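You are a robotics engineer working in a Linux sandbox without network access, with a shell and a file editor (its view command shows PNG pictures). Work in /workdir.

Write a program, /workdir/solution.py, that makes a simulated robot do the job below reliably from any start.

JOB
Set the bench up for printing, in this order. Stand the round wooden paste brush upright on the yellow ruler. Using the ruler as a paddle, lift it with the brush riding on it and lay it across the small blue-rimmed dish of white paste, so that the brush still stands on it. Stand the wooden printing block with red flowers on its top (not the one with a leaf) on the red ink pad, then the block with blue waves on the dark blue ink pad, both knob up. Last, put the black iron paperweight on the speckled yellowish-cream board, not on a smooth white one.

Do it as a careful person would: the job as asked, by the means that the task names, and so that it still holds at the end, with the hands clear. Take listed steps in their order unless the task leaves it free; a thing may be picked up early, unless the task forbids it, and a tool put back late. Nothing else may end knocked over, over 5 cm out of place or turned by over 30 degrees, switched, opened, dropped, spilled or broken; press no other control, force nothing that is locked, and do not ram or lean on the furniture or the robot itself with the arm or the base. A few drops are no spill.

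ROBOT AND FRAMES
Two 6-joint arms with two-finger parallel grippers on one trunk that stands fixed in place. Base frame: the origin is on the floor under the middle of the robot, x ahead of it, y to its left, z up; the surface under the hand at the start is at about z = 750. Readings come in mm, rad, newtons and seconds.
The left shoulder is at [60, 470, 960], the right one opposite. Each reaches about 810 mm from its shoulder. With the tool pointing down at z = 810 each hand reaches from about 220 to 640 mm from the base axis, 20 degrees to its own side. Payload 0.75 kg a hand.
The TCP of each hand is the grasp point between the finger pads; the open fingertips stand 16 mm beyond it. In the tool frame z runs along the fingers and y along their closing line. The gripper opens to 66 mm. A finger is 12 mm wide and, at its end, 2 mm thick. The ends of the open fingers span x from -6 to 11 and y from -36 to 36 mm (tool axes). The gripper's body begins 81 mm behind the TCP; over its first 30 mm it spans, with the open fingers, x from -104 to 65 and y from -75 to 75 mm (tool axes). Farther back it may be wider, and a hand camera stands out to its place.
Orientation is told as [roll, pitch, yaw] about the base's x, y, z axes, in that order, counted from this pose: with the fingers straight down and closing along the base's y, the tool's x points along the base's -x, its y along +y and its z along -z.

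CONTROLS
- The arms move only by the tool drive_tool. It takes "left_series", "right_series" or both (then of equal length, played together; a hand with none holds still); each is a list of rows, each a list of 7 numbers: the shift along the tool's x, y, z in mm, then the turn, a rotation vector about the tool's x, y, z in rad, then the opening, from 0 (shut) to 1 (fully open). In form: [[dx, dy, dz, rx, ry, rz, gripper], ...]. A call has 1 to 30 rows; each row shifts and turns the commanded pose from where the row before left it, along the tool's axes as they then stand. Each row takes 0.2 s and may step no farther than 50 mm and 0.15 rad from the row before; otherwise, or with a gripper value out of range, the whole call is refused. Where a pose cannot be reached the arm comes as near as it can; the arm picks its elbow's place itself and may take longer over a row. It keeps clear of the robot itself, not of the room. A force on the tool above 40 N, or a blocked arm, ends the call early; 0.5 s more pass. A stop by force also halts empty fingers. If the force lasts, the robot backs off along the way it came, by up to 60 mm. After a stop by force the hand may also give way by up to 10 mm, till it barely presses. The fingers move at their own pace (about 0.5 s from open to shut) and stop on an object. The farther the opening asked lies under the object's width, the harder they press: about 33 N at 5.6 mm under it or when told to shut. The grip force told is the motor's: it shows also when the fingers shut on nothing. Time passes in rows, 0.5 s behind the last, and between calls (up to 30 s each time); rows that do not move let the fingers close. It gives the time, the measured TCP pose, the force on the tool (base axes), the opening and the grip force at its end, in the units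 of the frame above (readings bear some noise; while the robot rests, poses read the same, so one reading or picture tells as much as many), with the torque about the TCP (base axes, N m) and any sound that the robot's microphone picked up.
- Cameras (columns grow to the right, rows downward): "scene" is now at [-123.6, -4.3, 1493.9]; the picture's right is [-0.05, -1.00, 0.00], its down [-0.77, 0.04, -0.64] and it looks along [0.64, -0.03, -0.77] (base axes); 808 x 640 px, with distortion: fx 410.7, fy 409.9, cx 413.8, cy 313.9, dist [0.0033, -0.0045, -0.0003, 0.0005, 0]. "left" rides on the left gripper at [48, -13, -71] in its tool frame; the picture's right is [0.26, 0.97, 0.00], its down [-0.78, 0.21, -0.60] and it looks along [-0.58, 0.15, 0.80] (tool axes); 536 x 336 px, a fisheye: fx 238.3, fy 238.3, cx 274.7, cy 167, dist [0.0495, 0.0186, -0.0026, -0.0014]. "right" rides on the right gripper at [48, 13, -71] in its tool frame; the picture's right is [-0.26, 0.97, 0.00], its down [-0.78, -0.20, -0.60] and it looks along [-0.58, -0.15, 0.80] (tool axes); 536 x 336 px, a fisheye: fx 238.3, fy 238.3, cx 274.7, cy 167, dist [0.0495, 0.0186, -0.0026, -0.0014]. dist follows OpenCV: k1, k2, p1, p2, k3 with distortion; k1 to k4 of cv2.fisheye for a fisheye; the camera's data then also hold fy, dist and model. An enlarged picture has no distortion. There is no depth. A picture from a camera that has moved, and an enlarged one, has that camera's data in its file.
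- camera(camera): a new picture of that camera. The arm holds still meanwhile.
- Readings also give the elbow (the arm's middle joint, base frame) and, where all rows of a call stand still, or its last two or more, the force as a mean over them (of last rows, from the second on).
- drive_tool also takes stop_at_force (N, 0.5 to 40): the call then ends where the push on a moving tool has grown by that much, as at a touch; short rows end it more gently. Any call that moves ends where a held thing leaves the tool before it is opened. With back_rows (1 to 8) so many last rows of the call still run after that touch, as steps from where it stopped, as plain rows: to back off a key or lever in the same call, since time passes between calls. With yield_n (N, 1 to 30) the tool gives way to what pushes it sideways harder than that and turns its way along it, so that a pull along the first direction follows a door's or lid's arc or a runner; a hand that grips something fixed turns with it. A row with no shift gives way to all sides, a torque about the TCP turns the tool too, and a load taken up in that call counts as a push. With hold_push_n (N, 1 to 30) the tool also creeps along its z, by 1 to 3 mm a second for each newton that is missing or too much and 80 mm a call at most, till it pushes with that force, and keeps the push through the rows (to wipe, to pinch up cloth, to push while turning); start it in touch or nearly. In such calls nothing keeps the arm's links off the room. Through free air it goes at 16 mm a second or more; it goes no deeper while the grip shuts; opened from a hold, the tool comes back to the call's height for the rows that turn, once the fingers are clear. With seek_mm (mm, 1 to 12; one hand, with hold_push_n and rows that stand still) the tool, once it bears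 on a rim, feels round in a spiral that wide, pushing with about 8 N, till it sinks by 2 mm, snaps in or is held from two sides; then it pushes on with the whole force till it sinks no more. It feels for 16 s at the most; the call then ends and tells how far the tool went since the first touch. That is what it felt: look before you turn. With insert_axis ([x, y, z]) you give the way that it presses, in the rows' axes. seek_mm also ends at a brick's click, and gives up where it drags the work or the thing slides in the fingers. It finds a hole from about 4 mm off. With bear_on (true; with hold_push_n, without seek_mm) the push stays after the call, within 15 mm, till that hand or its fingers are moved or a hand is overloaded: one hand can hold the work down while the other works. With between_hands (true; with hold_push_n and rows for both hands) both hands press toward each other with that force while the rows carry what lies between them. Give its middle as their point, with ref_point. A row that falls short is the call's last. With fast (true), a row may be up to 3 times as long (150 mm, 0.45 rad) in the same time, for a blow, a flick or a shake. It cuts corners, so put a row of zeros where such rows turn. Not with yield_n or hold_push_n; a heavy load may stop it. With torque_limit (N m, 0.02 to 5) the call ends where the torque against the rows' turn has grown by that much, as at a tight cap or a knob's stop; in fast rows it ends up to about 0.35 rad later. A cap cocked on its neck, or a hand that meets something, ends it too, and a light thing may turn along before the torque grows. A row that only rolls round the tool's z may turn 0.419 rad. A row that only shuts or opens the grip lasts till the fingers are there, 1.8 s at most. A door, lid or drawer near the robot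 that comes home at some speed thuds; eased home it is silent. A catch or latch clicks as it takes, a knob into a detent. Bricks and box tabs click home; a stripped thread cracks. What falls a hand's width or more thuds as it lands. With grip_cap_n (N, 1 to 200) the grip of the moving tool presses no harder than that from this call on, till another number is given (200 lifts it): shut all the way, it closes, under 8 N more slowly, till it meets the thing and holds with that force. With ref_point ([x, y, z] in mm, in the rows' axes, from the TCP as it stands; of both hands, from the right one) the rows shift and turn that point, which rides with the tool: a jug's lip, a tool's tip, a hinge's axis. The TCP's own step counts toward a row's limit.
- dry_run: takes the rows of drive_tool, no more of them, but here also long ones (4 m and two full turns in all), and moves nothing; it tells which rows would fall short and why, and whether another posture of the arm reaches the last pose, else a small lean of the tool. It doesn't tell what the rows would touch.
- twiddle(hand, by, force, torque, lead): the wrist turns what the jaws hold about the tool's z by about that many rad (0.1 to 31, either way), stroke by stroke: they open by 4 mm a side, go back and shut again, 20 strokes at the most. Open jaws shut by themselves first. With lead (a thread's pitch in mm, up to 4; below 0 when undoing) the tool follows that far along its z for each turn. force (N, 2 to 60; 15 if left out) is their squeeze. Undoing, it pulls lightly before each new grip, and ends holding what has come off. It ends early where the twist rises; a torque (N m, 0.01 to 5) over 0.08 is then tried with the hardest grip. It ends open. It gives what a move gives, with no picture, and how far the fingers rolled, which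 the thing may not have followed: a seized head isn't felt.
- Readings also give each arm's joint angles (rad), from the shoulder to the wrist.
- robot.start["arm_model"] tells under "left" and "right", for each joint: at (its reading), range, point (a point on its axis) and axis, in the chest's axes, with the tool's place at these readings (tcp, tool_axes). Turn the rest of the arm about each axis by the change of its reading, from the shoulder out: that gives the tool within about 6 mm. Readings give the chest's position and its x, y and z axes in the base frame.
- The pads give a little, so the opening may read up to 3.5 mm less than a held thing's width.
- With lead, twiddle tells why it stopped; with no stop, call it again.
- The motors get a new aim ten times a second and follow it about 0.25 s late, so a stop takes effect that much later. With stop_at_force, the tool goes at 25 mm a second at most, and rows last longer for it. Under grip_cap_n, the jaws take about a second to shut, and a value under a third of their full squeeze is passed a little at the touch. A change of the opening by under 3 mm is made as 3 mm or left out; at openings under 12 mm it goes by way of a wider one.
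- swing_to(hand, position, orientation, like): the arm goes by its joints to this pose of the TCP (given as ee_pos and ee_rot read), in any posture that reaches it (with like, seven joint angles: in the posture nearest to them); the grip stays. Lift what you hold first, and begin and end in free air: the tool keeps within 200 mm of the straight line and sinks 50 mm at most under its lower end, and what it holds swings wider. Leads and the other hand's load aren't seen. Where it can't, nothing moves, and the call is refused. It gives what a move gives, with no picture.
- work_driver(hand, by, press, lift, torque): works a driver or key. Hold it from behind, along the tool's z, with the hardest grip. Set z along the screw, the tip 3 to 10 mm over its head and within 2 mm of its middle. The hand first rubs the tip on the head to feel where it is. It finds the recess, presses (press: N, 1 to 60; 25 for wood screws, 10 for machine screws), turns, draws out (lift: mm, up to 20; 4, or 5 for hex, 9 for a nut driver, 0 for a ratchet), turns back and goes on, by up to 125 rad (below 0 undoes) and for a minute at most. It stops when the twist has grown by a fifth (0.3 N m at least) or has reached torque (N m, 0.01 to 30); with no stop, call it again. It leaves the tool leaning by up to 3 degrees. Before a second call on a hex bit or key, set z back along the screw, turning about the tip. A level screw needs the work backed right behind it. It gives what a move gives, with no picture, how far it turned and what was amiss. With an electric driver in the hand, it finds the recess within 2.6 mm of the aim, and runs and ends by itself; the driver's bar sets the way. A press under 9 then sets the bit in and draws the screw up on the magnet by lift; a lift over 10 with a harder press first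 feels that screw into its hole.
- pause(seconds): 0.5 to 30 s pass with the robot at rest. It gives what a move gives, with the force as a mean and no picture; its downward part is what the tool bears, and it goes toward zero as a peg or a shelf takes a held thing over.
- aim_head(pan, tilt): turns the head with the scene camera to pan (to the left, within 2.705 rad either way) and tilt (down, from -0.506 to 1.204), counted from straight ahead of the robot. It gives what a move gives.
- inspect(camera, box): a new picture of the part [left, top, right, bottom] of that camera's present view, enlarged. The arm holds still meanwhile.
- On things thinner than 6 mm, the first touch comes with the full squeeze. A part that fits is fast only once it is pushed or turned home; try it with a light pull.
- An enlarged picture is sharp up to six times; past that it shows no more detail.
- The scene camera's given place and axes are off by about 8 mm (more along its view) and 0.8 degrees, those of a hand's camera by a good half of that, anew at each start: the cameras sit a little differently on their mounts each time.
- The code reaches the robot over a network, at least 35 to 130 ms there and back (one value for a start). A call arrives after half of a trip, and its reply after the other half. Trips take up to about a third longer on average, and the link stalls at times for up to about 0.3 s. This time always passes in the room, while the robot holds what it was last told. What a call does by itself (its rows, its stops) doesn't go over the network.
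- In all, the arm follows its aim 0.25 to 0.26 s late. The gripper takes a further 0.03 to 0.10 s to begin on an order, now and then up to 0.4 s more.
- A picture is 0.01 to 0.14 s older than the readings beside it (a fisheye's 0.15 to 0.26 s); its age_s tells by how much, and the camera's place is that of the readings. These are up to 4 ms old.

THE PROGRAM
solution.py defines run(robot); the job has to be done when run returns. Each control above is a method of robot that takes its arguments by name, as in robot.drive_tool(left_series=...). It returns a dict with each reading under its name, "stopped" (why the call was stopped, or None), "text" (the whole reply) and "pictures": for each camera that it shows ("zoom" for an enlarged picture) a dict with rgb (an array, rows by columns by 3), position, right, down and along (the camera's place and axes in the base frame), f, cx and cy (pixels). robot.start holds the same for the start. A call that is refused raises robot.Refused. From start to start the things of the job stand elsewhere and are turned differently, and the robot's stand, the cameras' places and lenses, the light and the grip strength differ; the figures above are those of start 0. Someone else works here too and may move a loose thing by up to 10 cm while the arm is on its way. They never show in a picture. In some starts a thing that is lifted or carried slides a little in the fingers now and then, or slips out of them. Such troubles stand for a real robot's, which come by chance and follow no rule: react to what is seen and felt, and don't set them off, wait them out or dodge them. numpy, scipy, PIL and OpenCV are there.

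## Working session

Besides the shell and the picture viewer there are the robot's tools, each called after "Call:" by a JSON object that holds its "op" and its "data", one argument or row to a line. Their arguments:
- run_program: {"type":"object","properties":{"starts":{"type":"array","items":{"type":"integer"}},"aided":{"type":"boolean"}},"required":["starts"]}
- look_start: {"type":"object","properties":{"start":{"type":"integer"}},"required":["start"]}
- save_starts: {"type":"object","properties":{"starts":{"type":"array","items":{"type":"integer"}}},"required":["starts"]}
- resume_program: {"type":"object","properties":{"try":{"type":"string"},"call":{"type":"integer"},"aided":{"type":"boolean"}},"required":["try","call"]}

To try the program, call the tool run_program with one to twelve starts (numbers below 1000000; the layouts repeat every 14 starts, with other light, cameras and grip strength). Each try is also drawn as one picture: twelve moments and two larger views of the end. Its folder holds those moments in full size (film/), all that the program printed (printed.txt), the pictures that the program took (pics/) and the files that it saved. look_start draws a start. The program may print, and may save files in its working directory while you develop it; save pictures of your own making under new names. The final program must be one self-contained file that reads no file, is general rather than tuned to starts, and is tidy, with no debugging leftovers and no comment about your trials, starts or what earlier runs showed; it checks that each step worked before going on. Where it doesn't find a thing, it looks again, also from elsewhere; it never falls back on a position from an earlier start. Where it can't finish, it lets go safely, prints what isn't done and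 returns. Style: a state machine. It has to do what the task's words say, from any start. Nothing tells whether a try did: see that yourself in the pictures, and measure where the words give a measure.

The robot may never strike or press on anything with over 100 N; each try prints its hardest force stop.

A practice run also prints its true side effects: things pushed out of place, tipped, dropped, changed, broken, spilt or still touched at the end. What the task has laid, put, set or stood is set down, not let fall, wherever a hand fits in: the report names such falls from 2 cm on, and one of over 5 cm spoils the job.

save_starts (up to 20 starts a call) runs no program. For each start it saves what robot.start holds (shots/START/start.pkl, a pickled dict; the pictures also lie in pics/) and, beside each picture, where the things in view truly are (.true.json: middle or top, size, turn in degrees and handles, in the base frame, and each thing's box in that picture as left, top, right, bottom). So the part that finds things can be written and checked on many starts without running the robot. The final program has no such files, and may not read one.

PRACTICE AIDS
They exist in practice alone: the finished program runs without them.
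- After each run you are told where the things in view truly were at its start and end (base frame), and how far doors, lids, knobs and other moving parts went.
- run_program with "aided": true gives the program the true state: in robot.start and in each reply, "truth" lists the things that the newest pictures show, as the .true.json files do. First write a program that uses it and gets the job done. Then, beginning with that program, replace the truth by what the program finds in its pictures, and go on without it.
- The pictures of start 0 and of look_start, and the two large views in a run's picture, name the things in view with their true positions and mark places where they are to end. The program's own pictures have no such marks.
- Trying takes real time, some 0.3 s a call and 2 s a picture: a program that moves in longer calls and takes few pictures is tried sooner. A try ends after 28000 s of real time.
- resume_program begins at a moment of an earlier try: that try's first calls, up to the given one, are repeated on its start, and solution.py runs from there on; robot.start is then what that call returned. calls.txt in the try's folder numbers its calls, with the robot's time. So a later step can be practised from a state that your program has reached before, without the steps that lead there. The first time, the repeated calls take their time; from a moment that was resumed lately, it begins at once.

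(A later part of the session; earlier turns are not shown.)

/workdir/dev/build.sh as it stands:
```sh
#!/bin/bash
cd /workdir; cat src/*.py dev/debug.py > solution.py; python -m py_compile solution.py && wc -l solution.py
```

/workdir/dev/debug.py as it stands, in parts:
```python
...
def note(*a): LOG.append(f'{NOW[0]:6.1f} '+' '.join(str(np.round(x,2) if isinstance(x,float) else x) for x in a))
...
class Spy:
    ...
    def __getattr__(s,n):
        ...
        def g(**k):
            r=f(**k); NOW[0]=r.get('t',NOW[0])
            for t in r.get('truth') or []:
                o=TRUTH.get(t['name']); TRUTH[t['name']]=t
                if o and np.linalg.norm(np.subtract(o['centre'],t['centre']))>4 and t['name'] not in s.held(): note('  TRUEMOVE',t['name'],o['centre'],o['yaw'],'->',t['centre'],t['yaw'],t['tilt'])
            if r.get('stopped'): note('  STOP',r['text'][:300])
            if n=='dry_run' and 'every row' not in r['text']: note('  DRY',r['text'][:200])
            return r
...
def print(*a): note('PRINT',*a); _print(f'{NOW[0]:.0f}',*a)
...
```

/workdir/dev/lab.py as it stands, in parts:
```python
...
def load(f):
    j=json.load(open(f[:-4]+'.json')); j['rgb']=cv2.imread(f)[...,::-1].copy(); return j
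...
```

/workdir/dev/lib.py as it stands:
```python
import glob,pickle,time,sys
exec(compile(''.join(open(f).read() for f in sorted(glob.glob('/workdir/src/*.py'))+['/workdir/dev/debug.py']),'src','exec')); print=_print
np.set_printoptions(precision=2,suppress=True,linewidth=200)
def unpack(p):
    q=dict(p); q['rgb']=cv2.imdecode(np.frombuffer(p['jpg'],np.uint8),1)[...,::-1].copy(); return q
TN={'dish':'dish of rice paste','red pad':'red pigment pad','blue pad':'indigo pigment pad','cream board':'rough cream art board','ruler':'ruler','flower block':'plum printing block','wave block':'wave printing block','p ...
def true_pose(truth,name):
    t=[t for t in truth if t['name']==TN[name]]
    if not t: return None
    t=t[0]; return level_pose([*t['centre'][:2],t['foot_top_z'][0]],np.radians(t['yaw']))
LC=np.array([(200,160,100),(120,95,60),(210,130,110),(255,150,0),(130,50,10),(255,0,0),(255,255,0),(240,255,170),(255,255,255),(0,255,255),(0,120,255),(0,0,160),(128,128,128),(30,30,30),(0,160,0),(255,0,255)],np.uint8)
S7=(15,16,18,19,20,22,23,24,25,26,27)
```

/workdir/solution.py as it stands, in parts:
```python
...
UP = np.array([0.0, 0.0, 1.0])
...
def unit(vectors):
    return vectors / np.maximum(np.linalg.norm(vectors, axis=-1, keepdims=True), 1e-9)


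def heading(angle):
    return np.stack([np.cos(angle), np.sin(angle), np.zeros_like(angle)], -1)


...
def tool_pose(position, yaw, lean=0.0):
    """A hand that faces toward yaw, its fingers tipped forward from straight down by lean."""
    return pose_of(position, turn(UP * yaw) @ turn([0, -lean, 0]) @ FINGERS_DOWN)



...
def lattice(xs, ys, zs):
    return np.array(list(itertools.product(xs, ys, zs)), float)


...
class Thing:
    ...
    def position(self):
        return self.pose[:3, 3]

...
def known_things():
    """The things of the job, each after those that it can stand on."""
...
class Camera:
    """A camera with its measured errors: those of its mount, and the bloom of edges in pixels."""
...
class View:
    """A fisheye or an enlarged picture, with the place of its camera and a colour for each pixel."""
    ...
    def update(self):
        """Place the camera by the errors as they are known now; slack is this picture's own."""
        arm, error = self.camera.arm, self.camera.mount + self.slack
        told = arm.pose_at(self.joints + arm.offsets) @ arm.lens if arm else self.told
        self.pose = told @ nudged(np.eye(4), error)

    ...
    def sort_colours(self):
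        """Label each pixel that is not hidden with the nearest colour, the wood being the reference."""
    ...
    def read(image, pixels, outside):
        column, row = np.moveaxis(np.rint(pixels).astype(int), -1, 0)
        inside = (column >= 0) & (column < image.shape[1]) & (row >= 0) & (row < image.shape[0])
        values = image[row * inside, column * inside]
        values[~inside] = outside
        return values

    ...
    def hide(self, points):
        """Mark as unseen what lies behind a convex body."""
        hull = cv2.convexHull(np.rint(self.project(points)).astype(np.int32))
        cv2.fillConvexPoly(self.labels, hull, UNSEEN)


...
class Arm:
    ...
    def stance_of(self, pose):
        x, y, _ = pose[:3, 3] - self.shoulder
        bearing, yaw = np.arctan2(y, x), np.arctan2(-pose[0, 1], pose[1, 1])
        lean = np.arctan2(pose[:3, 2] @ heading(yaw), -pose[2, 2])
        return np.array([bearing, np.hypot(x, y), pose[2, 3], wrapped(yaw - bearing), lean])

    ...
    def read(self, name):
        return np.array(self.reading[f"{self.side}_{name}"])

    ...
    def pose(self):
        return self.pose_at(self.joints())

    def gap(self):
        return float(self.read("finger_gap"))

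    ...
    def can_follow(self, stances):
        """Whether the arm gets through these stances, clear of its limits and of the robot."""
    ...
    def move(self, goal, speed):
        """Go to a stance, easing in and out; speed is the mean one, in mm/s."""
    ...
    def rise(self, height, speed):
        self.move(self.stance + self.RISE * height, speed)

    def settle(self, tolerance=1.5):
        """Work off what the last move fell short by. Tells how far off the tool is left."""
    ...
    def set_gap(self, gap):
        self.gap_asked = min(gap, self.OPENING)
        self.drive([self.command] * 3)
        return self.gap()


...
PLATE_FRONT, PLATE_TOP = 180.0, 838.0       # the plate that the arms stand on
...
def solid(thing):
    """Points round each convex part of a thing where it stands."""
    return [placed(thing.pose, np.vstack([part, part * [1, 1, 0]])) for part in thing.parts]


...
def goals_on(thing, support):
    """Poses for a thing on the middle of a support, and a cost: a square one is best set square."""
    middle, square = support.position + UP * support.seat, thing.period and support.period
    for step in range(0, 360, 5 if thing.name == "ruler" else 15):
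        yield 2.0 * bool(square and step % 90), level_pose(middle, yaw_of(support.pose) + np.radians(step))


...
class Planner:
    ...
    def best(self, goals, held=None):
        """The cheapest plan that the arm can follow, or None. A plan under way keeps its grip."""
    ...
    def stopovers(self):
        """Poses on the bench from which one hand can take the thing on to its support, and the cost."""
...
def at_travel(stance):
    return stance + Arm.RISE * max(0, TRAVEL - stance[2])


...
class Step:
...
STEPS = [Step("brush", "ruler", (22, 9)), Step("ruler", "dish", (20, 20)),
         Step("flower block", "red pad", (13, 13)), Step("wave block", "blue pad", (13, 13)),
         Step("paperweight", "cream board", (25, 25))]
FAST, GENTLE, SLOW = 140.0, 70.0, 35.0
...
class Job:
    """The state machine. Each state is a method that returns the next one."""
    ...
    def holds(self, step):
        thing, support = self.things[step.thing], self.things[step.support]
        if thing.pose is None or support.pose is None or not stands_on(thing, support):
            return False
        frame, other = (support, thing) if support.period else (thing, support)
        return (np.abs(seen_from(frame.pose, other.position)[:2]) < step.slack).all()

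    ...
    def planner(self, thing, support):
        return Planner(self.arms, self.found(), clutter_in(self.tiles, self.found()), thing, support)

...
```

```bash
cd /workdir; sed -i "s/if o and np.linalg/if o and 'blank' not in t['name'] and np.linalg/" dev/debug.py; sed -i '/blank art board/d' runs/011*/log.txt; for s in 0 1 2 3 4 5 6 7 8 9 10 11; do echo == $s; grep -E "TRUEMOVE|STOP" runs/011_start$s/log.txt | cut -c1-150 | head -6; done
```

```text
== 0
== 1
 231.0   STOP t: 231.0
 275.4   STOP t: 275.4
== 2
 419.9   TRUEMOVE round paste brush [313.0, 14.0, 778.0] 12.0 -> [310.0, 16.0, 770.0] 63.0 93
== 3
== 4
 272.0   TRUEMOVE plum printing block [408.0, -374.0, 786.0] 124.0 -> [348.0, -384.0, 787.0] 124.0 0
 273.1   TRUEMOVE plum printing block [348.0, -384.0, 787.0] 124.0 -> [328.0, -388.0, 786.0] 124.0 0
== 5
 159.3   TRUEMOVE dish of rice paste [501.0, -61.0, 761.0] 122.0 -> [452.0, -91.0, 761.0] 123.0 0
 160.7   TRUEMOVE dish of rice paste [452.0, -91.0, 761.0] 123.0 -> [447.0, -94.0, 761.0] 123.0 0
== 6
== 7
 260.5   TRUEMOVE plum printing block [273.0, -386.0, 786.0] 51.0 -> [296.0, -319.0, 786.0] 48.0 0
== 8
 322.4   TRUEMOVE wave printing block [423.0, -237.0, 786.0] -92.0 -> [423.0, -175.0, 787.0] -96.0 0
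 323.5   TRUEMOVE wave printing block [423.0, -175.0, 787.0] -96.0 -> [423.0, -163.0, 786.0] -96.0 0
== 9
 223.8   TRUEMOVE dish of rice paste [409.0, 18.0, 761.0] -179.0 -> [437.0, 4.0, 761.0] -171.0 0
 227.8   TRUEMOVE dish of rice paste [437.0, 4.0, 761.0] -171.0 -> [495.0, -6.0, 761.0] 150.0 0
 305.6   STOP t: 305.6
== 10
== 11
```

```bash
cd /workdir; sed -n '/STEP the ruler/,/ 29[0-9]\.. state/p' runs/011_start1/log.txt | grep -vE "locate|  s |touch" | cut -c1-200 | head -70
```

```text
 198.8 STEP the ruler on the dish
 198.8   plan left 9.8 [ -0.97 441.9  766.    -0.51   0.  ] [ -1.01 555.78 788.     1.27   0.  ] lift 50 3 stretch 442 557 d 95.0
 198.8 state approach
 216.3     probe [-0.68  0.63  0.83] 76 miss [-0.39 -1.04  0.82] F [  8.1 -11.8  -5.6] ([320.0, 18.0, 751.0], 0)
 216.3     moved? ruler scene 0.34 0.73 0.74 [ -0. -11.   0.]
 216.3     moved? dish scene 0.5 0.75 0.76 [ 2. -1.  0.]
 216.3 state take
 220.2     settle 0.48
 228.8     gap 32.8
 228.8 state carry
 231.0   STOP t: 231.0
left_ee_pos: [309.4, 95.3, 799.7]
left_ee_rot: [0.009, -0.046, -1.424]
left_contact_force: [-4.3, 4.3, -1.0]
left_moment: [-0.2, -0.25, -0.01]
left_finger_gap: 0.0
left_finger_force: 25.9
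left_joint angles: [0.979, 0.545, 0.0, 1.698, 0.014, 0.855, -0.456]
left_elbow: [175.0, 299.1, 1186.1]

 231.0 PRINT In state carry: stopped in row 6 (left hand): the held thing left the tool; the commanded pose is now the measured one
 231.0 state recover
 231.0 state redirect
 231.0     gap 0.0
 231.0 PRINT In state redirect: the hand does not hold the ruler
 231.0 state recover
 232.4 state withdraw
 242.4 state survey
 242.4 state choose
 242.4 STEP the ruler on the dish
 242.4   plan left 12.8 [ -0.97 439.99 766.    -0.51   0.  ] [ -1.01 555.78 788.     1.27   0.  ] lift 50 3 stretch 440 557 d 95.0
 242.4 state approach
 260.5     probe [-0.6   0.52  0.75] 72 miss [0.32 0.89 0.26] F [-0.5 -1.9  3.2] ([319.0, 20.0, 751.0], 0)
 260.5     moved? ruler scene 0.32 0.73 0.74 [ -1. -12.   0.]
 260.5     moved? dish scene 0.47 0.77 0.77 [ 2. -1.  0.]
 260.5 state take
 264.3     settle 1.17
 272.9     gap 32.8
 272.9 state carry
 275.4   STOP t: 275.4
left_ee_pos: [307.9, 99.0, 807.1]
left_ee_rot: [0.006, -0.037, -1.426]
left_contact_force: [-4.5, 6.2, -0.7]
left_moment: [-0.2, -0.26, -0.02]
left_finger_gap: 0.0
left_finger_force: 25.6
left_joint angles: [0.977, 0.524, 0.0, 1.703, 0.014, 0.88, -0.459]
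left_elbow: [172.8, 302.8, 1189.9]
r
 275.4 PRINT In state carry: stopped in row 7 (left hand): the held thing left the tool; the commanded pose is now the measured one
 275.4 state recover
 275.4 state redirect
 275.4     gap 0.0
 275.4 PRINT In state redirect: the hand does not hold the ruler
 275.4 state recover
 276.8 state withdraw
 286.6 state survey
 286.6 state choose
 286.6 STEP the ruler on the dish
 286.6   plan left 10.3 [ -0.9  388.35 766.    -0.59   0.  ] [ -1.1  543.91 788.     1.36   0.  ] lift 50 3 stretch 388 545 d 142.0
 286.6 state approach
 300.9     probe [-0.53  0.72  0.26] 74 miss [-0.28  1.01 -1.29] F [ 1.1 -2.5  6.4] ([318.0, 21.0, 751.0], 0)
 300.9     moved? ruler scene 0.16 0.85 0.87 [ 3. -4.  0.]
 300.9     moved? dish scene 0.0 1.0 1.0 [-2. -0.  0.]
 300.9 state take
 303.6     settle 0.74
 312.3     gap 32.8
 312.3 state carry
 314.7     settle 0.96
 314.7     gap 32.8
```

```bash
cd /workdir; awk '$1<440' runs/011_start2/log.txt | sed -n '/STEP the brush/,$p' | grep -vE "locate|  s |touch|state (take|carry|with|surv|choose|appr|rele)" | cut -c1-200 | head -70
```

```text
 122.4 STEP the brush on the ruler
 122.4   plan left 1.6 [ -0.88 540.21 820.    -0.     0.3 ] [ -1.17 550.92 823.     0.1    0.3 ] lift 15 2 stretch 484 495 d 0.0
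 162.4     probe [-0.19  0.14 -0.34] 73 miss [ 0.82 -1.19  0.08] F [ 4.4 -4.  -5.6] ([403.0, 55.0, 797.0], 0)
 162.4     moved? brush scene 0.0 1.0 1.0 [-0. -0.  0.]
 162.4     moved? ruler scene 0.15 0.93 0.94 [2. 2. 0.]
 166.3     settle 1.11
 167.8     gap 23.9
 170.2     settle 0.93
 170.2     gap 23.9
 173.4     gap 23.9
 173.4 state set_down
 179.5     settle 1.14
 179.5     gap 23.9
 180.7     probe [-0.3   0.31 -0.12] 51 miss [-0.7  -0.81 -0.73] F [-0.6  6.2  3.4] ([272.0, -37.0, 810.0], 1)
 180.7     moved? ruler scene 0.46 0.77 0.8 [1. 2. 0.]
 190.7     probe [-0.28  0.34 -0.49] 41 miss [ 0.11 -0.4   0.31] F [ 1.6 -2.7 -2.1] ([271.0, -38.0, 800.0], 0)
 204.2 STEP the ruler on the dish
 204.2   plan left 7.6 [ -1.02 494.09 766.    -1.     0.  ] [ -1.05 501.59 766.    -0.52   0.  ] lift 12 4 stretch 494 502 d 95.0
 222.2     probe [-0.7   0.29  0.52] 40 miss [-0.29  0.21 -1.36] F [ 2.7 -3.5  4.6] ([273.0, -37.0, 751.0], 0)
 222.2     moved? ruler scene 0.41 0.7 0.73 [-10. -19.   0.]
 224.4     settle 0.88
 233.0     gap 33.0
 234.2     settle 1.86
 234.2     gap 33.0
 235.4     gap 33.0
 236.4     gap 33.0
 239.4     gap 33.0
 239.4 state set_down
 244.6     settle 1.01
 244.6     gap 33.0
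 245.7     probe [-0.14 -0.1  -0.24] 7 miss [-0.13 -0.73 -0.29] F [ 0.8 -2.7  4.6] ([309.0, -61.0, 761.0], 0)
 255.1     probe [ 0.04 -0.05  0.15] 1 miss [-0.32  0.32 -0.13] F [  8.8 -14.8  -3.4] ([309.0, -61.0, 752.0], 0)
 267.9 STEP the ruler on the dish
 267.9   plan right 9.7 [  0.9  401.84 766.     0.69   0.  ] [  0.83 562.14 788.    -0.48   0.  ] lift 34 3 stretch 402 563 d -95.0
 284.1     probe [ 0.15 -0.47  0.51] 51 miss [-0.47 -0.82 -0.74] F [ 5.   6.6 -7.8] ([309.0, -61.0, 751.0], 0)
 284.1     moved? ruler scene 0.3 0.79 0.8 [ 1. -2.  0.]
 284.1     moved? dish scene 0.0 1.0 1.0 [-2. -0.  0.]
 286.8     settle 0.74
 295.4     gap 33.0
 297.2     settle 1.56
 297.2     gap 33.0
 304.6     gap 33.0
 308.3     gap 33.0
 308.3 state set_down
 311.3     settle 1.23
 311.3     gap 33.0
 312.4     probe [ 0.13 -0.62  0.22] 29 miss [ 0.04 -0.51 -0.8 ] F [ 6.5  7.  -8.6] ([528.0, -22.0, 781.0], 0)
 314.1     moved? dish right 0.72 0.5 0.6 [ 99. -52.   0.]
 314.1 state redirect
 314.1     gap 33.0
 315.4   plan right 3.0 [  0.83 562.14 798.    -0.48   0.  ] [  0.97 439.09 766.    -0.45   0.  ] lift 12 2 stretch 564 439 d -95.0
 321.7     settle 1.47
 321.7     gap 33.0
 324.7     gap 33.0
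 324.7 state set_down
 327.5     settle 1.21
 327.5     gap 33.0
 328.6     probe [0. 0. 0.] 0 miss [ 0.79 -0.56  0.15] F [2.  1.  4.7] ([389.0, -59.0, 767.0], 4)
 337.1     probe [-0.  0.  0.] 0 miss [ 0.02  0.1  -0.19] F [3.5 9.2 0.3] ([389.0, -58.0, 765.0], 5)
 349.9 STEP the ruler on the dish
 349.9   plan right 8.0 [  0.96 440.25 766.    -0.46   0.  ] [  0.84 566.37 788.    -0.58   0.  ] lift 36 2 stretch 440 567 d -95.0
 366.6     probe [ 0.53 -0.95 -0.79] 64 miss [-0.34  0.19  0.98] F [ 7.9 12.7 -7.2] ([389.0, -58.0, 765.0], 7)
 366.6     moved? ruler scene 0.44 0.76 0.7 [36. 21.  0.]
 366.6     moved? dish scene 0.47 0.75 0.76 [ 1. -2.  0.]
 370.4     settle 0.56
 379.0     gap 33.0
 381.0     settle 2.7
 381.0     gap 33.0
 384.1     gap 33.0
 384.1 state set_down
```

```bash
cd /workdir; awk '$1<320 && $1+0>0' runs/011_start9/log.txt | sed -n '/STEP the ruler/,$p' | grep -vE "^left_|locate|  s |touch|state (take|carry|with|surv|choose|appr|rele)" | cut -c1-200 | head -60; grep -A7 STOP runs/011_start9/log.txt | head -9; ls runs/011_start9/film runs/011_start1/film
```

```text
 193.7 STEP the ruler on the dish
 193.7   plan right 5.2 [  0.95 392.17 766.     0.79   0.  ] [  1.07 496.91 788.    -0.64   0.  ] lift 36 3 stretch 392 498 d -125.0
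 207.3     probe [ 0.07 -0.07  0.07] 38 miss [-0.83 -0.03  0.32] F [2.9 2.4 4.9] ([267.0, -29.0, 751.0], 0)
 207.3     moved? ruler scene 0.23 0.85 0.85 [ 0. -2.  0.]
 207.3     moved? dish scene 0.0 1.0 1.0 [-2. -1.  0.]
 209.7     settle 1.03
 217.8     gap 32.8
 219.8     settle 2.75
 219.8     gap 32.8
 223.8   TRUEMOVE dish of rice paste [409.0, 18.0, 761.0] -179.0 -> [437.0, 4.0, 761.0] -171.0 0
 223.8     gap 32.9
 227.8   TRUEMOVE dish of rice paste [437.0, 4.0, 761.0] -171.0 -> [495.0, -6.0, 761.0] 150.0 0
 227.8     gap 32.9
 227.8 state set_down
 229.8     settle 0.96
 229.8     gap 32.9
 230.8     probe [-0.15 -0.37  0.08] 3 miss [-0.97  0.1   0.31] F [ 5.5  9.8 -7.8] ([407.0, 20.0, 769.0], 7)
 232.3     moved? dish right 0.88 0.35 0.71 [ 88. -11.   0.]
 232.3 state redirect
 232.3     gap 32.9
 233.6   plan right 2.3 [  1.07 496.91 798.    -0.64   0.  ] [  0.99 379.18 766.     0.58   0.  ] lift 12 2 stretch 498 379 d -125.0
 239.5     settle 1.12
 239.5     gap 32.9
 245.7     gap 32.9
 245.7 state set_down
 249.4     settle 1.07
 249.4     gap 32.8
 250.4     probe [0. 0. 0.] 0 miss [ 0.94  0.6  -0.15] F [-3.7 -9.9  3.7] ([266.0, -28.0, 757.0], 2)
 259.6     probe [-0.  0. -0.] 0 miss [-0.43 -0.27  0.3 ] F [-4.  -7.1 -2. ] ([266.0, -26.0, 752.0], 1)
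 271.2 STEP the ruler on the dish
 271.2   plan left 18.8 [ -1.06 423.16 766.    -0.5    0.  ] [ -0.78 524.41 788.    -0.27   0.  ] lift 52 3 stretch 423 525 d 125.0
 286.2     probe [-0.84  0.03  0.57] 31 miss [ 0.28  1.31 -1.65] F [-1.7  0.7  4.6] ([267.0, -26.0, 751.0], 0)
 286.2     moved? ruler scene 0.23 0.8 0.83 [-1.  0.  0.]
 286.2     moved? dish scene 0.0 1.0 1.0 [-2. -1.  0.]
 288.6     settle 1.33
 296.8     gap 32.8
 299.1     settle 1.4
 299.1     gap 32.8
 302.9     gap 32.8
 305.6   STOP t: 305.6
 305.6 state recover
 305.6 state redirect
 305.6     gap 0.0
 305.6 PRINT In state redirect: the hand does not hold the ruler
 305.6 state recover
 315.8 state look_around
 305.6   STOP t: 305.6
left_ee_pos: [418.0, 162.6, 815.9]
left_ee_rot: [0.004, -0.002, -1.211]
left_contact_force: [5.3, -4.6, 1.2]
left_moment: [0.27, 0.18, -0.01]
left_finger_gap: 0.0
left_finger_force: 25.7
left_joint angles: [0.71, 0.593, 0.0, 1.538, -0.002, 1.007, -0.503]
runs/011_start1/film:
00_0s.png
01_23s.png
02_49s.png
03_70s.png
04_96s.png
05_123s.png
06_176s.png
07_221s.png
08_277s.png
09_327s.png
10_407s.png
11_488s.png

runs/011_start9/film:
00_0s.png
01_35s.png
02_75s.png
03_112s.png
04_180s.png
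05_260s.png
06_362s.png
07_507s.png
08_698s.png
09_822s.png
10_962s.png
11_1080s.png
```

View /workdir/runs/011_start1/film.png

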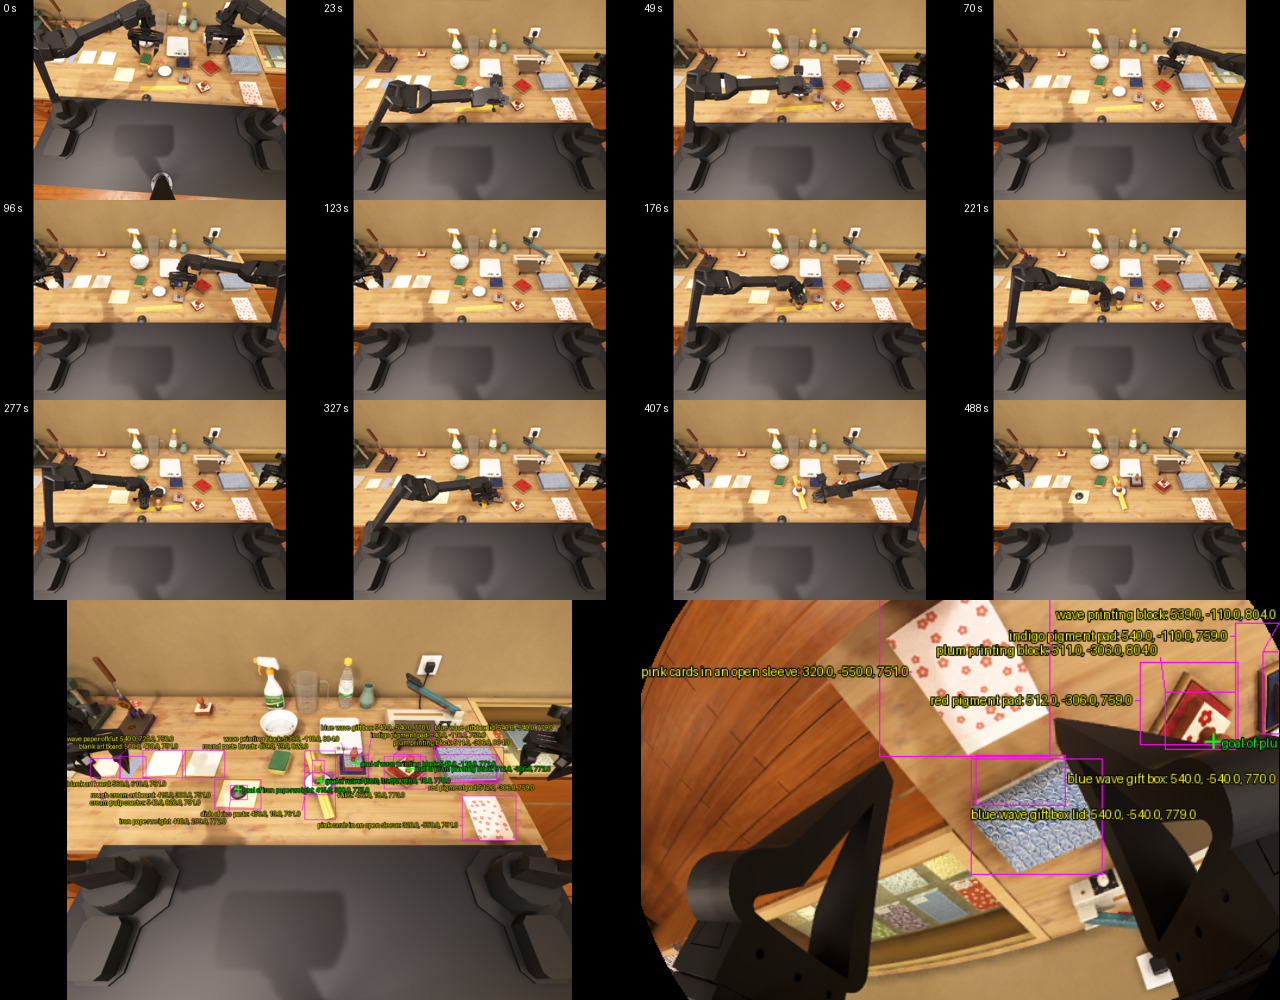

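```bash
cd /workdir; head -5 runs/011_start9/calls.txt | cut -c1-300; cat > dev/t9.py <<'E'
from lib import *
import re
for s in range(12):
    R=pickle.load(open(f'/workdir/runs/011_start{s}/rec.pkl','rb')); out=[]
    for r in R:
        if r['tag']!='set_down': continue
        t=r['truth'][TN[r['thing']]]; P=r['poses'][r['thing']]
        h={'brush':47,'ruler':1.25,'flower block':36,'wave block':36,'paperweight':20}[r['thing']]
        e=np.array(t['centre'])-P[:3,3]-[0,0,h]
        out.append(f"{r['thing'][:3]} {r['side'][0]} {e.round().astype(int)} t{t['tilt']}"+(f" d{np.linalg.norm((r['tool'][:3,3]-P[:3,3])[:2]):.0f}" if r['thing']=='ruler' else ''))
    print(s,' | '.join(out))
print(r['truth']['ruler']); print(r['truth']['round paste brush'])
E
cd dev; python t9.py
```

```text
1 2.2 s swing_to
2 4.3 s swing_to
3 5.5 s aim_head
4 5.5 s camera
5 5.7 s inspect
0 bru l [-4  1  0] t0 | rul r [-3  1  0] t0 d96 | flo r [0 1 2] t1 | wav r [-2  2  2] t2 | pap l [-4  3 -2] t0
1 bru l [ 5 -2 -2] t0 | rul l [ 5 -5 -7] t3 d142 | flo r [ 3 -4  0] t0 | wav r [ 3 -5  1] t1 | pap l [  5  -6 -10] t0
2 bru l [-3  1  0] t1 | rul l [-1 -1  0] t0 d94 | rul r [-1  1 -2] t0 d95 | rul r [-1  1  6] t4 d95 | rul r [-6  3 11] t6 d95 | rul r [-5  3 11] t6 d94
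3 bru l [3 3 0] t0
4 bru r [ 2 -2 -5] t3 | rul r [ 2 -3 -7] t3 d142 | flo r [ 1 -3  2] t0 | wav r [ 2 -3  1] t0 | pap l [ 5 -3 -1] t1 | pap l [ 3 -3  0] t0 | pap l [ 3 -4 -1] t0 | pap l [ 4 -3 -1] t0
5 bru r [-3  2  0] t0 | rul r [-1  3 -1] t0 d142 | flo r [-1  4  0] t0 | wav r [-1  6  1] t0 | pap l [-6  6  1] t0
6 bru r [-7 -4  2] t0 | rul r [-5 -3  2] t1 d94 | flo r [-8 -5  1] t0 | wav r [-7 -6  4] t2 | pap l [-6 -3  0] t0 | pap l [-7 -4  0] t0 | pap l [-5 -4  1] t0 | pap l [-5 -3  0] t0 | pap l [-5 -4  1] t0 | pap l [-5 -4  1] t0 | pap l [-5 -4  0] t0
7 bru l [-4  2  3] t0 | rul r [-3  0 -1] t1 d94 | flo r [-3  1  0] t2 | wav r [-2  1  1] t1 | pap l [-1 -1  2] t1
8 bru l [ 0 -1  0] t3 | rul r [ 1 -1 -2] t1 d95 | flo r [1 0 4] t1 | wav r [ 1 -1  3] t0 | pap l [ 0  1 -4] t1
9 bru l [-2 -3  0] t1 | rul r [ -3   0 -14] t7 d126 | rul r [-2  0 -4] t2 d124
10 bru l [1 0 2] t0 | rul l [ 1 -1  0] t0 d94 | flo r [1 0 0] t0 | wav r [ 2 -1  4] t1 | pap l [2 0 1] t0
11 bru l [ 2 -1  2] t1 | rul r [ 4 -1 -1] t0 d94 | rul r [ 2  0 -1] t0 d96 | rul r [ 3 -1 -2] t0 d95 | flo r [ 1 -1  2] t0 | wav r [ 2 -1  0] t1 | pap l [ 3 -2  0] t0
{'name': 'ruler', 'centre': [469.0, -49.0, 773.0], 'size': [312.0, 34.0, 3.0], 'yaw': 9.0, 'tilt': 0, 'foot_top_z': [772.0, 775.0]}
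{'name': 'round paste brush', 'centre': [467.0, -51.0, 822.0], 'size': [44.0, 44.0, 94.0], 'yaw': -9.0, 'tilt': 0, 'foot_top_z': [775.0, 869.0]}
```

```bash
cd /workdir
cat > dev/exp1.py <<'E'

RECORD=False
STEPS[:]=[Step("ruler","dish",(20,20)),Step("brush","ruler",(22,9))]
def holds_or_plan(self):
    step = next((step for step in STEPS if not self.holds(step)), None)
    if step is None: return self.experiment
    self.tries['x']+=1
    if self.tries['x']>7: return None
    thing, support = self.things[step.thing], self.things[step.support]
    direct = self.planner(thing, support)
    self.plan = direct.best(goals_on(thing, support)) or self.planner(thing, None).best(direct.stopovers())
    if step.thing=='ruler': self.rplan=self.plan
    return self.approach if self.plan else None
Job.choose=holds_or_plan
Job.has_moved=lambda self,thing: False
def experiment(self):
    arm=self.rplan.arm; ruler=self.things['ruler']; self.plan=self.rplan
    def tr(): 
        self.robot.inspect(camera='scene',box=[250,100,560,350]); return TRUTH['ruler'],TRUTH['round paste brush']
    r,b=tr(); gauge=ruler.position-[*r['centre'][:2],772]; toward=unit((arm.shoulder-ruler.position)*[1,1,0])
    for trial,(depth,d,back) in enumerate([(12,125,0),(0,95,0),(12,90,1),(0,70,0)]*4):
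        r,b=tr()
        if b['tilt']>10 or r['tilt']>2 or r['centre'][2]<770: note('X end',r,b); break
        yaw=np.radians(r['yaw']); 
        if heading(yaw)@toward>0: yaw+=np.pi
        c=np.array([*r['centre'][:2],772])+gauge; along=(np.array(b['centre'])+gauge-c)@heading(yaw)
        st=arm.stance_of(tool_pose(c+heading(yaw)*(along-d)+UP*(16-depth),yaw+np.pi*back))
        if abs(st[3])>2.9 or not arm.can_follow([at_travel(st),st]): note('X skip',depth,d,back,st); continue
        try:
            arm.gap_asked=48; arm.move(at_travel(st),FAST); arm.move(st+arm.RISE*10,GENTLE); arm.settle(); arm.move(st,SLOW/2); arm.settle(1); arm.set_gap(0); out=[arm.gap(),float(arm.read('finger_force'))]
            for dz,dr in ((15,0),(45,0),(45,-20),(45,20),(45,-20),(45,0),(8,0)):
                arm.move(st+[0,dr,dz,0,0],SLOW); r,b=tr(); out.append((int(round(r['centre'][2]-773-(arm.pose()[2,3]-st[2]))),r['tilt']))
            arm.move(st,SLOW)
        except Interrupted as e:
            out.append(f'OUT z{arm.pose()[2,3]-st[2]:.0f} {str(e)[:60]}')
        note('X',depth,d,back,out)
        arm.set_gap(48); arm.rise(25,SLOW); arm.move(at_travel(arm.stance),GENTLE)
    return None
Job.experiment=experiment
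E
cat src/*.py dev/debug.py dev/exp1.py > solution.py; python -m py_compile solution.py
```

```text
(no output)
```

Call:
{"op": "run_program", "data": {
  "starts": [1,9,4],
  "aided": true
}}

```text
start 1: the program ran to its end; ended at 840 s after 618 calls; force stops 0; side effects: none; picture: runs/012_start1/film.png
truly, at the start (base frame, mm): round paste brush middle [422.0, 121.0, 797.0], turned 146.0 degrees; ruler middle [320.0, 18.0, 751.0], turned 95.0 degrees; dish of rice paste middle [450.0, 19.0, 761.0], turned -81.0 degrees; plum printing block middle [337.0, -239.0, 786.0], turned -152.0 degrees; red pigment pad middle [512.0, -306.0, 759.0], turned -140.0 degrees; wave printing block middle [394.0, -116.0, 786.0], turned -99.0 degrees; indigo pigment pad middle [540.0, -110.0, 759.0], turned -90.0 degrees; iron paperweight middle [234.0, 124.0, 770.0], turned -34.0 degrees; rough cream art board middle [415.0, 300.0, 751.0], turned 178.0 degrees; sponge middle [550.0, 165.0, 766.0]; kitchen scale tare button middle [624.0, -125.0, 769.0], slid to -0.0 (shut 0.0, open 2.0)
truly, at the end (base frame, mm): round paste brush middle [436.0, 2.0, 822.0], turned 106.0 degrees; ruler middle [448.0, 13.0, 773.0], turned -173.0 degrees; dish of rice paste middle [450.0, 19.0, 761.0], turned -81.0 degrees; plum printing block middle [337.0, -239.0, 786.0], turned -152.0 degrees; red pigment pad middle [512.0, -306.0, 759.0], turned -140.0 degrees; wave printing block middle [394.0, -116.0, 786.0], turned -99.0 degrees; indigo pigment pad middle [540.0, -110.0, 759.0], turned -90.0 degrees; iron paperweight middle [248.0, 25.0, 770.0], turned -35.0 degrees; rough cream art board middle [415.0, 300.0, 751.0], turned 178.0 degrees; pink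 cards in an open sleeve middle [320.0, -550.0, 751.0], turned -90.0 degrees; sponge middle [550.0, 165.0, 766.0]; kitchen scale tare button middle [624.0, -125.0, 769.0], slid to -0.0 (shut 0.0, open 2.0); blue wave gift box lid middle [540.0, -540.0, 779.0], turned -88.0 degrees; blue wave gift box middle [540.0, -540.0, 770.0], turned -88.0 degrees; kitchen scale middle [710.0, -70.0, 759.0], turned -90.0 degrees; rinsing bowl middle [730.0, 180.0, 784.0], turned -90.0 degrees
truly, parts that move: kitchen scale tare button slides from 0 (shut) to 2 (open) mm: -0 at the start, -0 to -0 on the way, -0 at the end; right bench drawer slides from 0 (shut) to 360 (open) mm: 0 at the start, 0 to 0 on the way, 0 at the end; sealer arm turns from -28 (shut) to 0 (open) degrees: -28 at the start, -28 to -28 on the way, -28 at the end; sealer timer dial turns from -60 (shut) to 60 (open) degrees: -60 at the start, -60 to -60 on the way, -60 at the end; middle bench drawer slides from 0 (shut) to 360 (open) mm: 0 at the start, 0 to 0 on the way, 0 at the end

start 9: the program ran to its end; ended at 664 s after 496 calls; force stops 0; side effects: none; picture: runs/012_start9/film.png
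truly, at the start (base frame, mm): round paste brush middle [430.0, 211.0, 797.0], turned -34.0 degrees; ruler middle [267.0, -29.0, 751.0], turned -81.0 degrees; dish of rice paste middle [409.0, 18.0, 761.0], turned -179.0 degrees; plum printing block middle [301.0, -327.0, 786.0], turned -174.0 degrees; red pigment pad middle [505.0, -282.0, 759.0], turned -16.0 degrees; wave printing block middle [391.0, -109.0, 786.0], turned 58.0 degrees; indigo pigment pad middle [540.0, -110.0, 759.0], turned -90.0 degrees; iron paperweight middle [301.0, 198.0, 770.0], turned 4.0 degrees; rough cream art board middle [541.0, 309.0, 751.0], turned 94.0 degrees; kitchen scale tare button middle [624.0, -125.0, 769.0], slid to -0.0 (shut 0.0, open 2.0); sponge middle [550.0, 165.0, 766.0]
truly, at the end (base frame, mm): round paste brush middle [389.0, -68.0, 802.0], turned -86.0 degrees; ruler middle [407.0, -9.0, 773.0], turned 162.0 degrees; dish of rice paste middle [409.0, 18.0, 761.0], turned -179.0 degrees; plum printing block middle [301.0, -327.0, 786.0], turned -174.0 degrees; red pigment pad middle [505.0, -282.0, 759.0], turned -16.0 degrees; wave printing block middle [390.0, -112.0, 786.0], turned 61.0 degrees; indigo pigment pad middle [540.0, -110.0, 759.0], turned -90.0 degrees; iron paperweight middle [301.0, 198.0, 770.0], turned 4.0 degrees; rough cream art board middle [541.0, 309.0, 751.0], turned 94.0 degrees; sponge middle [550.0, 165.0, 766.0]; blank art board middle [560.0, 610.0, 751.0], turned -87.0 degrees; blank art board middle [560.0, 460.0, 751.0], turned -92.0 degrees; wave paper offcut middle [540.0, 725.0, 750.0], turned -6.0 degrees; kitchen scale middle [710.0, -70.0, 759.0], turned -90.0 degrees; cream pulp coaster middle [540.0, 820.0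, 751.0], turned -85.0 degrees
truly, parts that move: kitchen scale tare button slides from 0 (shut) to 2 (open) mm: -0 at the start, -0 to -0 on the way, -0 at the end; middle bench drawer slides from 0 (shut) to 360 (open) mm: 0 at the start, 0 to 0 on the way, 0 at the end; right bench drawer slides from 0 (shut) to 360 (open) mm: 0 at the start, 0 to 0 on the way, 0 at the end; sealer arm turns from -28 (shut) to 0 (open) degrees: -28 at the start, -28 to -28 on the way, -28 at the end; sealer timer dial turns from -60 (shut) to 60 (open) degrees: -60 at the start, -60 to -60 on the way, -60 at the end

start 4: the program ran to its end; ended at 790 s after 582 calls; force stops 0; side effects: none; picture: runs/012_start4/film.png
truly, at the start (base frame, mm): round paste brush middle [458.0, 63.0, 797.0], turned -131.0 degrees; ruler middle [334.0, -134.0, 751.0], turned 101.0 degrees; dish of rice paste middle [468.0, -53.0, 761.0], turned -3.0 degrees; plum printing block middle [408.0, -374.0, 786.0], turned 124.0 degrees; red pigment pad middle [592.0, -300.0, 759.0], turned -19.0 degrees; wave printing block middle [433.0, -206.0, 786.0], turned 171.0 degrees; indigo pigment pad middle [590.0, -160.0, 759.0], turned -90.0 degrees; iron paperweight middle [319.0, 183.0, 770.0], turned -64.0 degrees; rough cream art board middle [604.0, 241.0, 751.0], turned 102.0 degrees; blue wave gift box lid middle [590.0, -590.0, 779.0], turned -88.0 degrees; blue wave gift box middle [590.0, -590.0, 770.0], turned -88.0 degrees; pink cards in an open sleeve middle [370.0, -600.0, 751.0], turned -90.0 degrees; right bench drawer middle [478.0, -364.0, 630.0], slid to 0.0 (shut 0.0, open 360.0); kitchen scale tare button middle [674.0, -175.0, 769.0], slid to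 -0.0 (shut 0.0, open 2.0); sealer arm middle [850.0, -477.0, 894.0], turned to -28.0 degrees (shut -28.0, open 0.0); sponge middle [600.0, 115.0, 766.0]
truly, at the end (base frame, mm): round paste brush middle [477.0, -43.0, 822.0], turned -158.0 degrees; ruler middle [466.0, -48.0, 773.0], turned 32.0 degrees; dish of rice paste middle [468.0, -53.0, 761.0], turned -3.0 degrees; plum printing block middle [408.0, -374.0, 786.0], turned 124.0 degrees; red pigment pad middle [592.0, -300.0, 759.0], turned -19.0 degrees; wave printing block middle [433.0, -206.0, 786.0], turned 171.0 degrees; indigo pigment pad middle [590.0, -160.0, 759.0], turned -90.0 degrees; iron paperweight middle [319.0, 183.0, 770.0], turned -64.0 degrees; rough cream art board middle [604.0, 241.0, 751.0], turned 102.0 degrees; sponge middle [600.0, 115.0, 766.0]; kitchen scale middle [760.0, -120.0, 759.0], turned -90.0 degrees; blank art board middle [610.0, 560.0, 751.0], turned -87.0 degrees; right bench drawer middle [478.0, -364.0, 630.0], slid to 0.0 (shut 0.0, open 360.0); wave paper offcut middle [590.0, 675.0, 750.0], turned -6.0 degrees; blank art board middle [610.0, 410.0, 751.0], turned -92.0 degrees; middle bench drawer middle [478.0, 251.0, 630.0], slid to 0.0 (shut 0.0, open 360.0)
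truly, parts that move: right bench drawer slides from 0 (shut) to 360 (open) mm: 0 at the start, 0 to 0 on the way, 0 at the end; kitchen scale tare button slides from 0 (shut) to 2 (open) mm: -0 at the start, -0 to -0 on the way, -0 at the end; sealer arm turns from -28 (shut) to 0 (open) degrees: -28 at the start, -28 to -28 on the way, -28 at the end; middle bench drawer slides from 0 (shut) to 360 (open) mm: 0 at the start, 0 to 0 on the way, 0 at the end
```

```bash
cd /workdir; dev/build.sh; for s in 1 9 4; do echo == $s; grep -E " X |TRUEMOVE iron" runs/012_start$s/log.txt | cut -c1-220; done
```

```text
1338 solution.py
== 1
 162.8   TRUEMOVE iron paperweight [234.0, 124.0, 770.0] -34.0 -> [248.0, 25.0, 770.0] -35.0 0
 301.2 X 12 125 0 [32.0, 33.2, (0, 0), (-1, 0), (-2, 1), (-1, 1), (-2, 1), (-1, 1), (-2, 1)]
 334.1 X 0 95 0 [33.0, 33.1, (0, 0), (1, 0), (0, 0), (1, 0), (0, 0), (1, 0), (1, 0)]
 368.8 X 12 90 1 [31.8, 33.4, (0, 0), (0, 0), (0, 0), (1, 0), (1, 0), (0, 0), (0, 0)]
 408.7 X 0 70 0 [0.0, 25.3, (-14, 0), (-43, 0), (-46, 0), (-46, 0), (-46, 0), (-47, 0), (-11, 0)]
 440.8 X 12 125 0 [31.8, 32.7, (-1, 1), (-2, 1), (-2, 1), (-1, 1), (-2, 1), (-3, 1), (-2, 1)]
 470.7 X 0 95 0 [32.8, 33.2, (-7, 3), (-7, 4), (-7, 3), (-7, 3), (-7, 4), (-7, 4), (-6, 3)]
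 513.3 X 12 90 1 [31.5, 33.1, (1, 0), (1, 0), (1, 0), (1, 0), (0, 1), (1, 0), (1, 1)]
 555.9 X 0 70 0 [33.0, 33.0, (2, 0), (2, 0), (2, 0), (2, 0), (1, 0), (2, 0), (1, 0)]
 588.8 X 12 125 0 [31.5, 33.2, (1, 0), (0, 0), (-1, 1), (-1, 1), (-2, 1), (-1, 1), (-2, 1)]
 616.6 X 0 95 0 [32.8, 32.6, (1, 0), (1, 0), (0, 0), (1, 0), (1, 0), (1, 0), (1, 0)]
 656.3 X 12 90 1 [31.8, 32.4, (0, 0), (-1, 0), (0, 0), (0, 0), (-1, 1), (-1, 1), (0, 1)]
 696.4 X 0 70 0 [32.8, 33.1, (0, 0), (0, 1), (0, 0), (1, 1), (-1, 0), (1, 1), (0, 0)]
 724.3 X 12 125 0 [31.2, 33.3, (1, 0), (1, 0), (0, 0), (1, 0), (0, 1), (0, 1), (-1, 1)]
 756.5 X 0 95 0 [32.8, 33.1, (2, 0), (2, 0), (1, 0), (2, 0), (2, 0), (2, 0), (2, 0)]
 796.1 X 12 90 1 [31.2, 32.4, (2, 0), (2, 0), (2, 0), (2, 0), (1, 0), (2, 0), (1, 0)]
 834.6 X 0 70 0 [32.8, 33.5, (1, 1), (0, 1), (1, 0), (1, 1), (1, 0), (1, 1), (1, 0)]
== 9
 281.9 X 12 125 0 [31.3, 33.3, (2, 0), (1, 0), (1, 1), (0, 1), (0, 1), (-1, 1), (-1, 1)]
 307.4 X 0 95 0 [32.8, 33.2, (1, 0), (1, 0), (1, 0), (1, 0), (1, 0), (0, 0), (2, 0)]
 341.4 X 12 90 1 [31.6, 33.5, (1, 0), (0, 1), (0, 1), (1, 1), (1, 1), (0, 1), (0, 1)]
 379.3 X 0 70 0 [32.8, 32.8, (1, 0), (0, 0), (0, 0), (0, 0), (-1, 1), (0, 0), (0, 0)]
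 411.9 X 12 125 0 [31.7, 32.9, (-1, 1), (-2, 1), (-1, 1), (-2, 1), (-1, 1), (-2, 1), (-1, 1)]
 433.6 X 0 95 0 [32.8, 32.9, 'OUT z13 stopped in row 4 (right hand): the held thing left the tool;']
 474.4 X 12 90 1 [32.2, 32.6, (-2, 0), (-1, 0), (-2, 0), (-2, 1), (-2, 0), (-3, 1), (-2, 1)]
 514.4 X 0 70 0 [32.8, 33.1, (-1, 0), (0, 0), (0, 0), (-1, 0), (1, 0), (-1, 0), (0, 0)]
 545.5 X 12 125 0 [32.1, 32.8, (-2, 0), (-2, 1), (-2, 1), (-3, 1), (-3, 1), (-3, 1), (-3, 1)]
 575.7 X 0 95 0 [32.8, 33.0, (0, 0), (0, 0), (0, 0), (0, 0), (0, 0), (1, 0), (-2, 1)]
 618.2 X 12 90 1 [31.6, 33.4, (1, 0), (-1, 0), (-1, 1), (-1, 1), (-1, 1), (-1, 1), (-1, 1)]
 658.3 X 0 70 0 [0.0, 23.1, (-15, 0), (-43, 0), (-48, 0), (-43, 0), (-48, 0), (-42, 0), (-10, 0)]
 663.6 X end {'name': 'ruler', 'centre': [407.0, -9.0, 773.0], 'size': [312.0, 34.0, 3.0], 'yaw': 162.0, 'tilt': 0, 'foot_top_z': [772.0, 775.0]} {'name': 'round paste brush', 'centre': [389.0, -68.0, 802.0], 'size': [44
== 4
 334.3 X 12 125 0 [31.1, 26.0, (1, 0), (2, 0), (2, 0), (1, 0), (1, 0), (1, 1), (1, 0)]
 366.6 X 0 95 0 [32.9, 26.4, (-1, 0), (-2, 1), (-2, 1), (-1, 0), (-2, 1), (-2, 0), (-2, 0)]
 371.7 X skip 12 90 1 [  0.83 498.56 776.     2.92   0.  ]
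 395.3 X 0 70 0 [32.9, 26.1, (0, 0), (-1, 0), (-1, 0), (-1, 0), (-1, 0), (-1, 0), (-1, 0)]
 426.5 X 12 125 0 [31.3, 26.4, (1, 0), (0, 0), (0, 0), (0, 1), (0, 0), (0, 1), (-1, 1)]
 460.0 X 0 95 0 [32.9, 26.0, (0, 0), (0, 0), (0, 0), (-1, 0), (0, 0), (0, 0), (-1, 0)]
 465.4 X skip 12 90 1 [  0.84 497.09 776.     2.92   0.  ]
 493.6 X 0 70 0 [32.9, 26.3, (1, 0), (0, 0), (1, 0), (-4, 3), (-4, 3), (-4, 3), (-5, 3)]
 522.7 X 12 125 0 [31.3, 26.4, (2, 0), (2, 0), (1, 0), (0, 1), (0, 0), (-1, 1), (-1, 1)]
 556.1 X 0 95 0 [32.9, 26.4, (-1, 0), (-1, 0), (-1, 0), (0, 0), (-1, 0), (-1, 0), (0, 0)]
 597.4 X 12 90 1 [31.3, 26.2, (0, 1), (0, 1), (1, 0), (0, 1), (1, 1), (0, 1), (-1, 1)]
 640.7 X 0 70 0 [32.9, 25.4, (1, 1), (2, 0), (1, 0), (1, 0), (2, 0), (1, 0), (2, 0)]
 668.7 X 12 125 0 [31.3, 26.3, (1, 0), (2, 0), (2, 1), (1, 0), (3, 0), (2, 0), (1, 0)]
 703.2 X 0 95 0 [32.9, 26.1, (3, 1), (4, 1), (4, 1), (4, 1), (4, 1), (3, 1), (4, 1)]
 743.2 X 12 90 1 [32.1, 26.4, (-2, 1), (-3, 1), (-2, 1), (-3, 1), (-2, 1), (-2, 1), (-3, 1)]
 784.5 X 0 70 0 [32.9, 26.1, (1, 0), (1, 0), (1, 0), (1, 0), (1, 0), (1, 0), (1, 0)]
```

```bash
cd /workdir
cat > dev/rec.py <<'E'
from lib import *
def view_of(p,hidden):
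    v=View.__new__(View); v.camera=Camera('hand' if p['fisheye'] else 'scene'); v.camera.bloom=p['bloom']
    v.rgb=cv2.imdecode(np.frombuffer(p['jpg'],np.uint8),1)[...,::-1].astype(np.float32)
    v.focal,v.centre,v.fisheye,v.told=p['focal'],p['centre'],p['fisheye'],p['pose']; v.slack=np.zeros(6); v.joints=None; v.update()
    v.labels=np.zeros(v.rgb.shape[:2],np.uint8)
    for h in hidden: v.hide(h)
    v.sort_colours(); return v
def records(runs):
    for f in sorted(glob.glob(f'/workdir/runs/{runs}/rec.pkl')):
        for r in pickle.load(open(f,'rb')):
            T={t.name:t for t in known_things()}
            for n,p in r['poses'].items(): T[n].pose=p
            car=[p for n in r['load'] for p in solid(T[n])]
            plate=lattice([0, PLATE_FRONT + 3], [-700, 700], [PLATE_TOP])
            V={n:view_of(p,[plate,*r['parts']['left'],*r['parts']['right'],*car]) for n,p in r['heads'].items()}
            V['hand']=view_of(r['hand'],r['parts'][r['side']][:2]+car)
            yield f.split('/')[-2],r,T,V
def true_off(r,T,n):
    errs={m:T[m].position[:2]-r['truth'][TN[m]]['centre'][:2] for m in r['poses'] if m not in r['load'] and TN[m] in r['truth']}
    return np.linalg.norm(errs[n]-np.median(list(errs.values()),axis=0))
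E
for s in 2 3 4 6 11; do echo == $s; grep -B2 -E "state redirect|not where" runs/011_start$s/log.txt | grep "moved?" | cut -c1-100 | head -4; done
```

```text
== 2
 314.1     moved? dish right 0.72 0.5 0.6 [ 99. -52.   0.]
 393.2     moved? dish right 0.69 0.48 0.56 [103. -52.   0.]
 553.6     moved? brush scene 0.0 -0.21 0.36 [ 3. 16.  0.]
 685.7     moved? brush scene 0.0 0.23 0.36 [-13.   2.   0.]
== 3
 208.8     moved? ruler scene 0.4 0.72 0.74 [2. 0. 0.]
 210.8     moved? dish left 0.25 0.55 0.79 [15.  3.  0.]
 238.1     moved? ruler scene 0.4 0.72 0.74 [2. 0. 0.]
 240.1     moved? dish left 0.25 0.59 0.78 [12.  5.  0.]
== 4
 273.1     moved? flower block scene 0.0 0.0 0.89 [-79. -15.   0.]
 416.2     moved? cream board scene 0.39 0.62 0.72 [8. 3. 0.]
 431.1     moved? cream board scene 0.39 0.62 0.71 [7. 0. 0.]
 443.0     moved? cream board scene 0.43 0.62 0.71 [8. 0. 0.]
== 6
 356.6     moved? cream board scene 0.33 0.55 0.64 [-1. 10.  0.]
 366.2     moved? cream board scene 0.39 0.51 0.64 [8. 3. 0.]
 378.0     moved? cream board scene 0.39 0.51 0.64 [7. 4. 0.]
 387.7     moved? cream board scene 0.39 0.51 0.64 [7. 4. 0.]
== 11
 241.1     moved? dish right 0.75 0.45 0.52 [-18. -73.   0.]
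```

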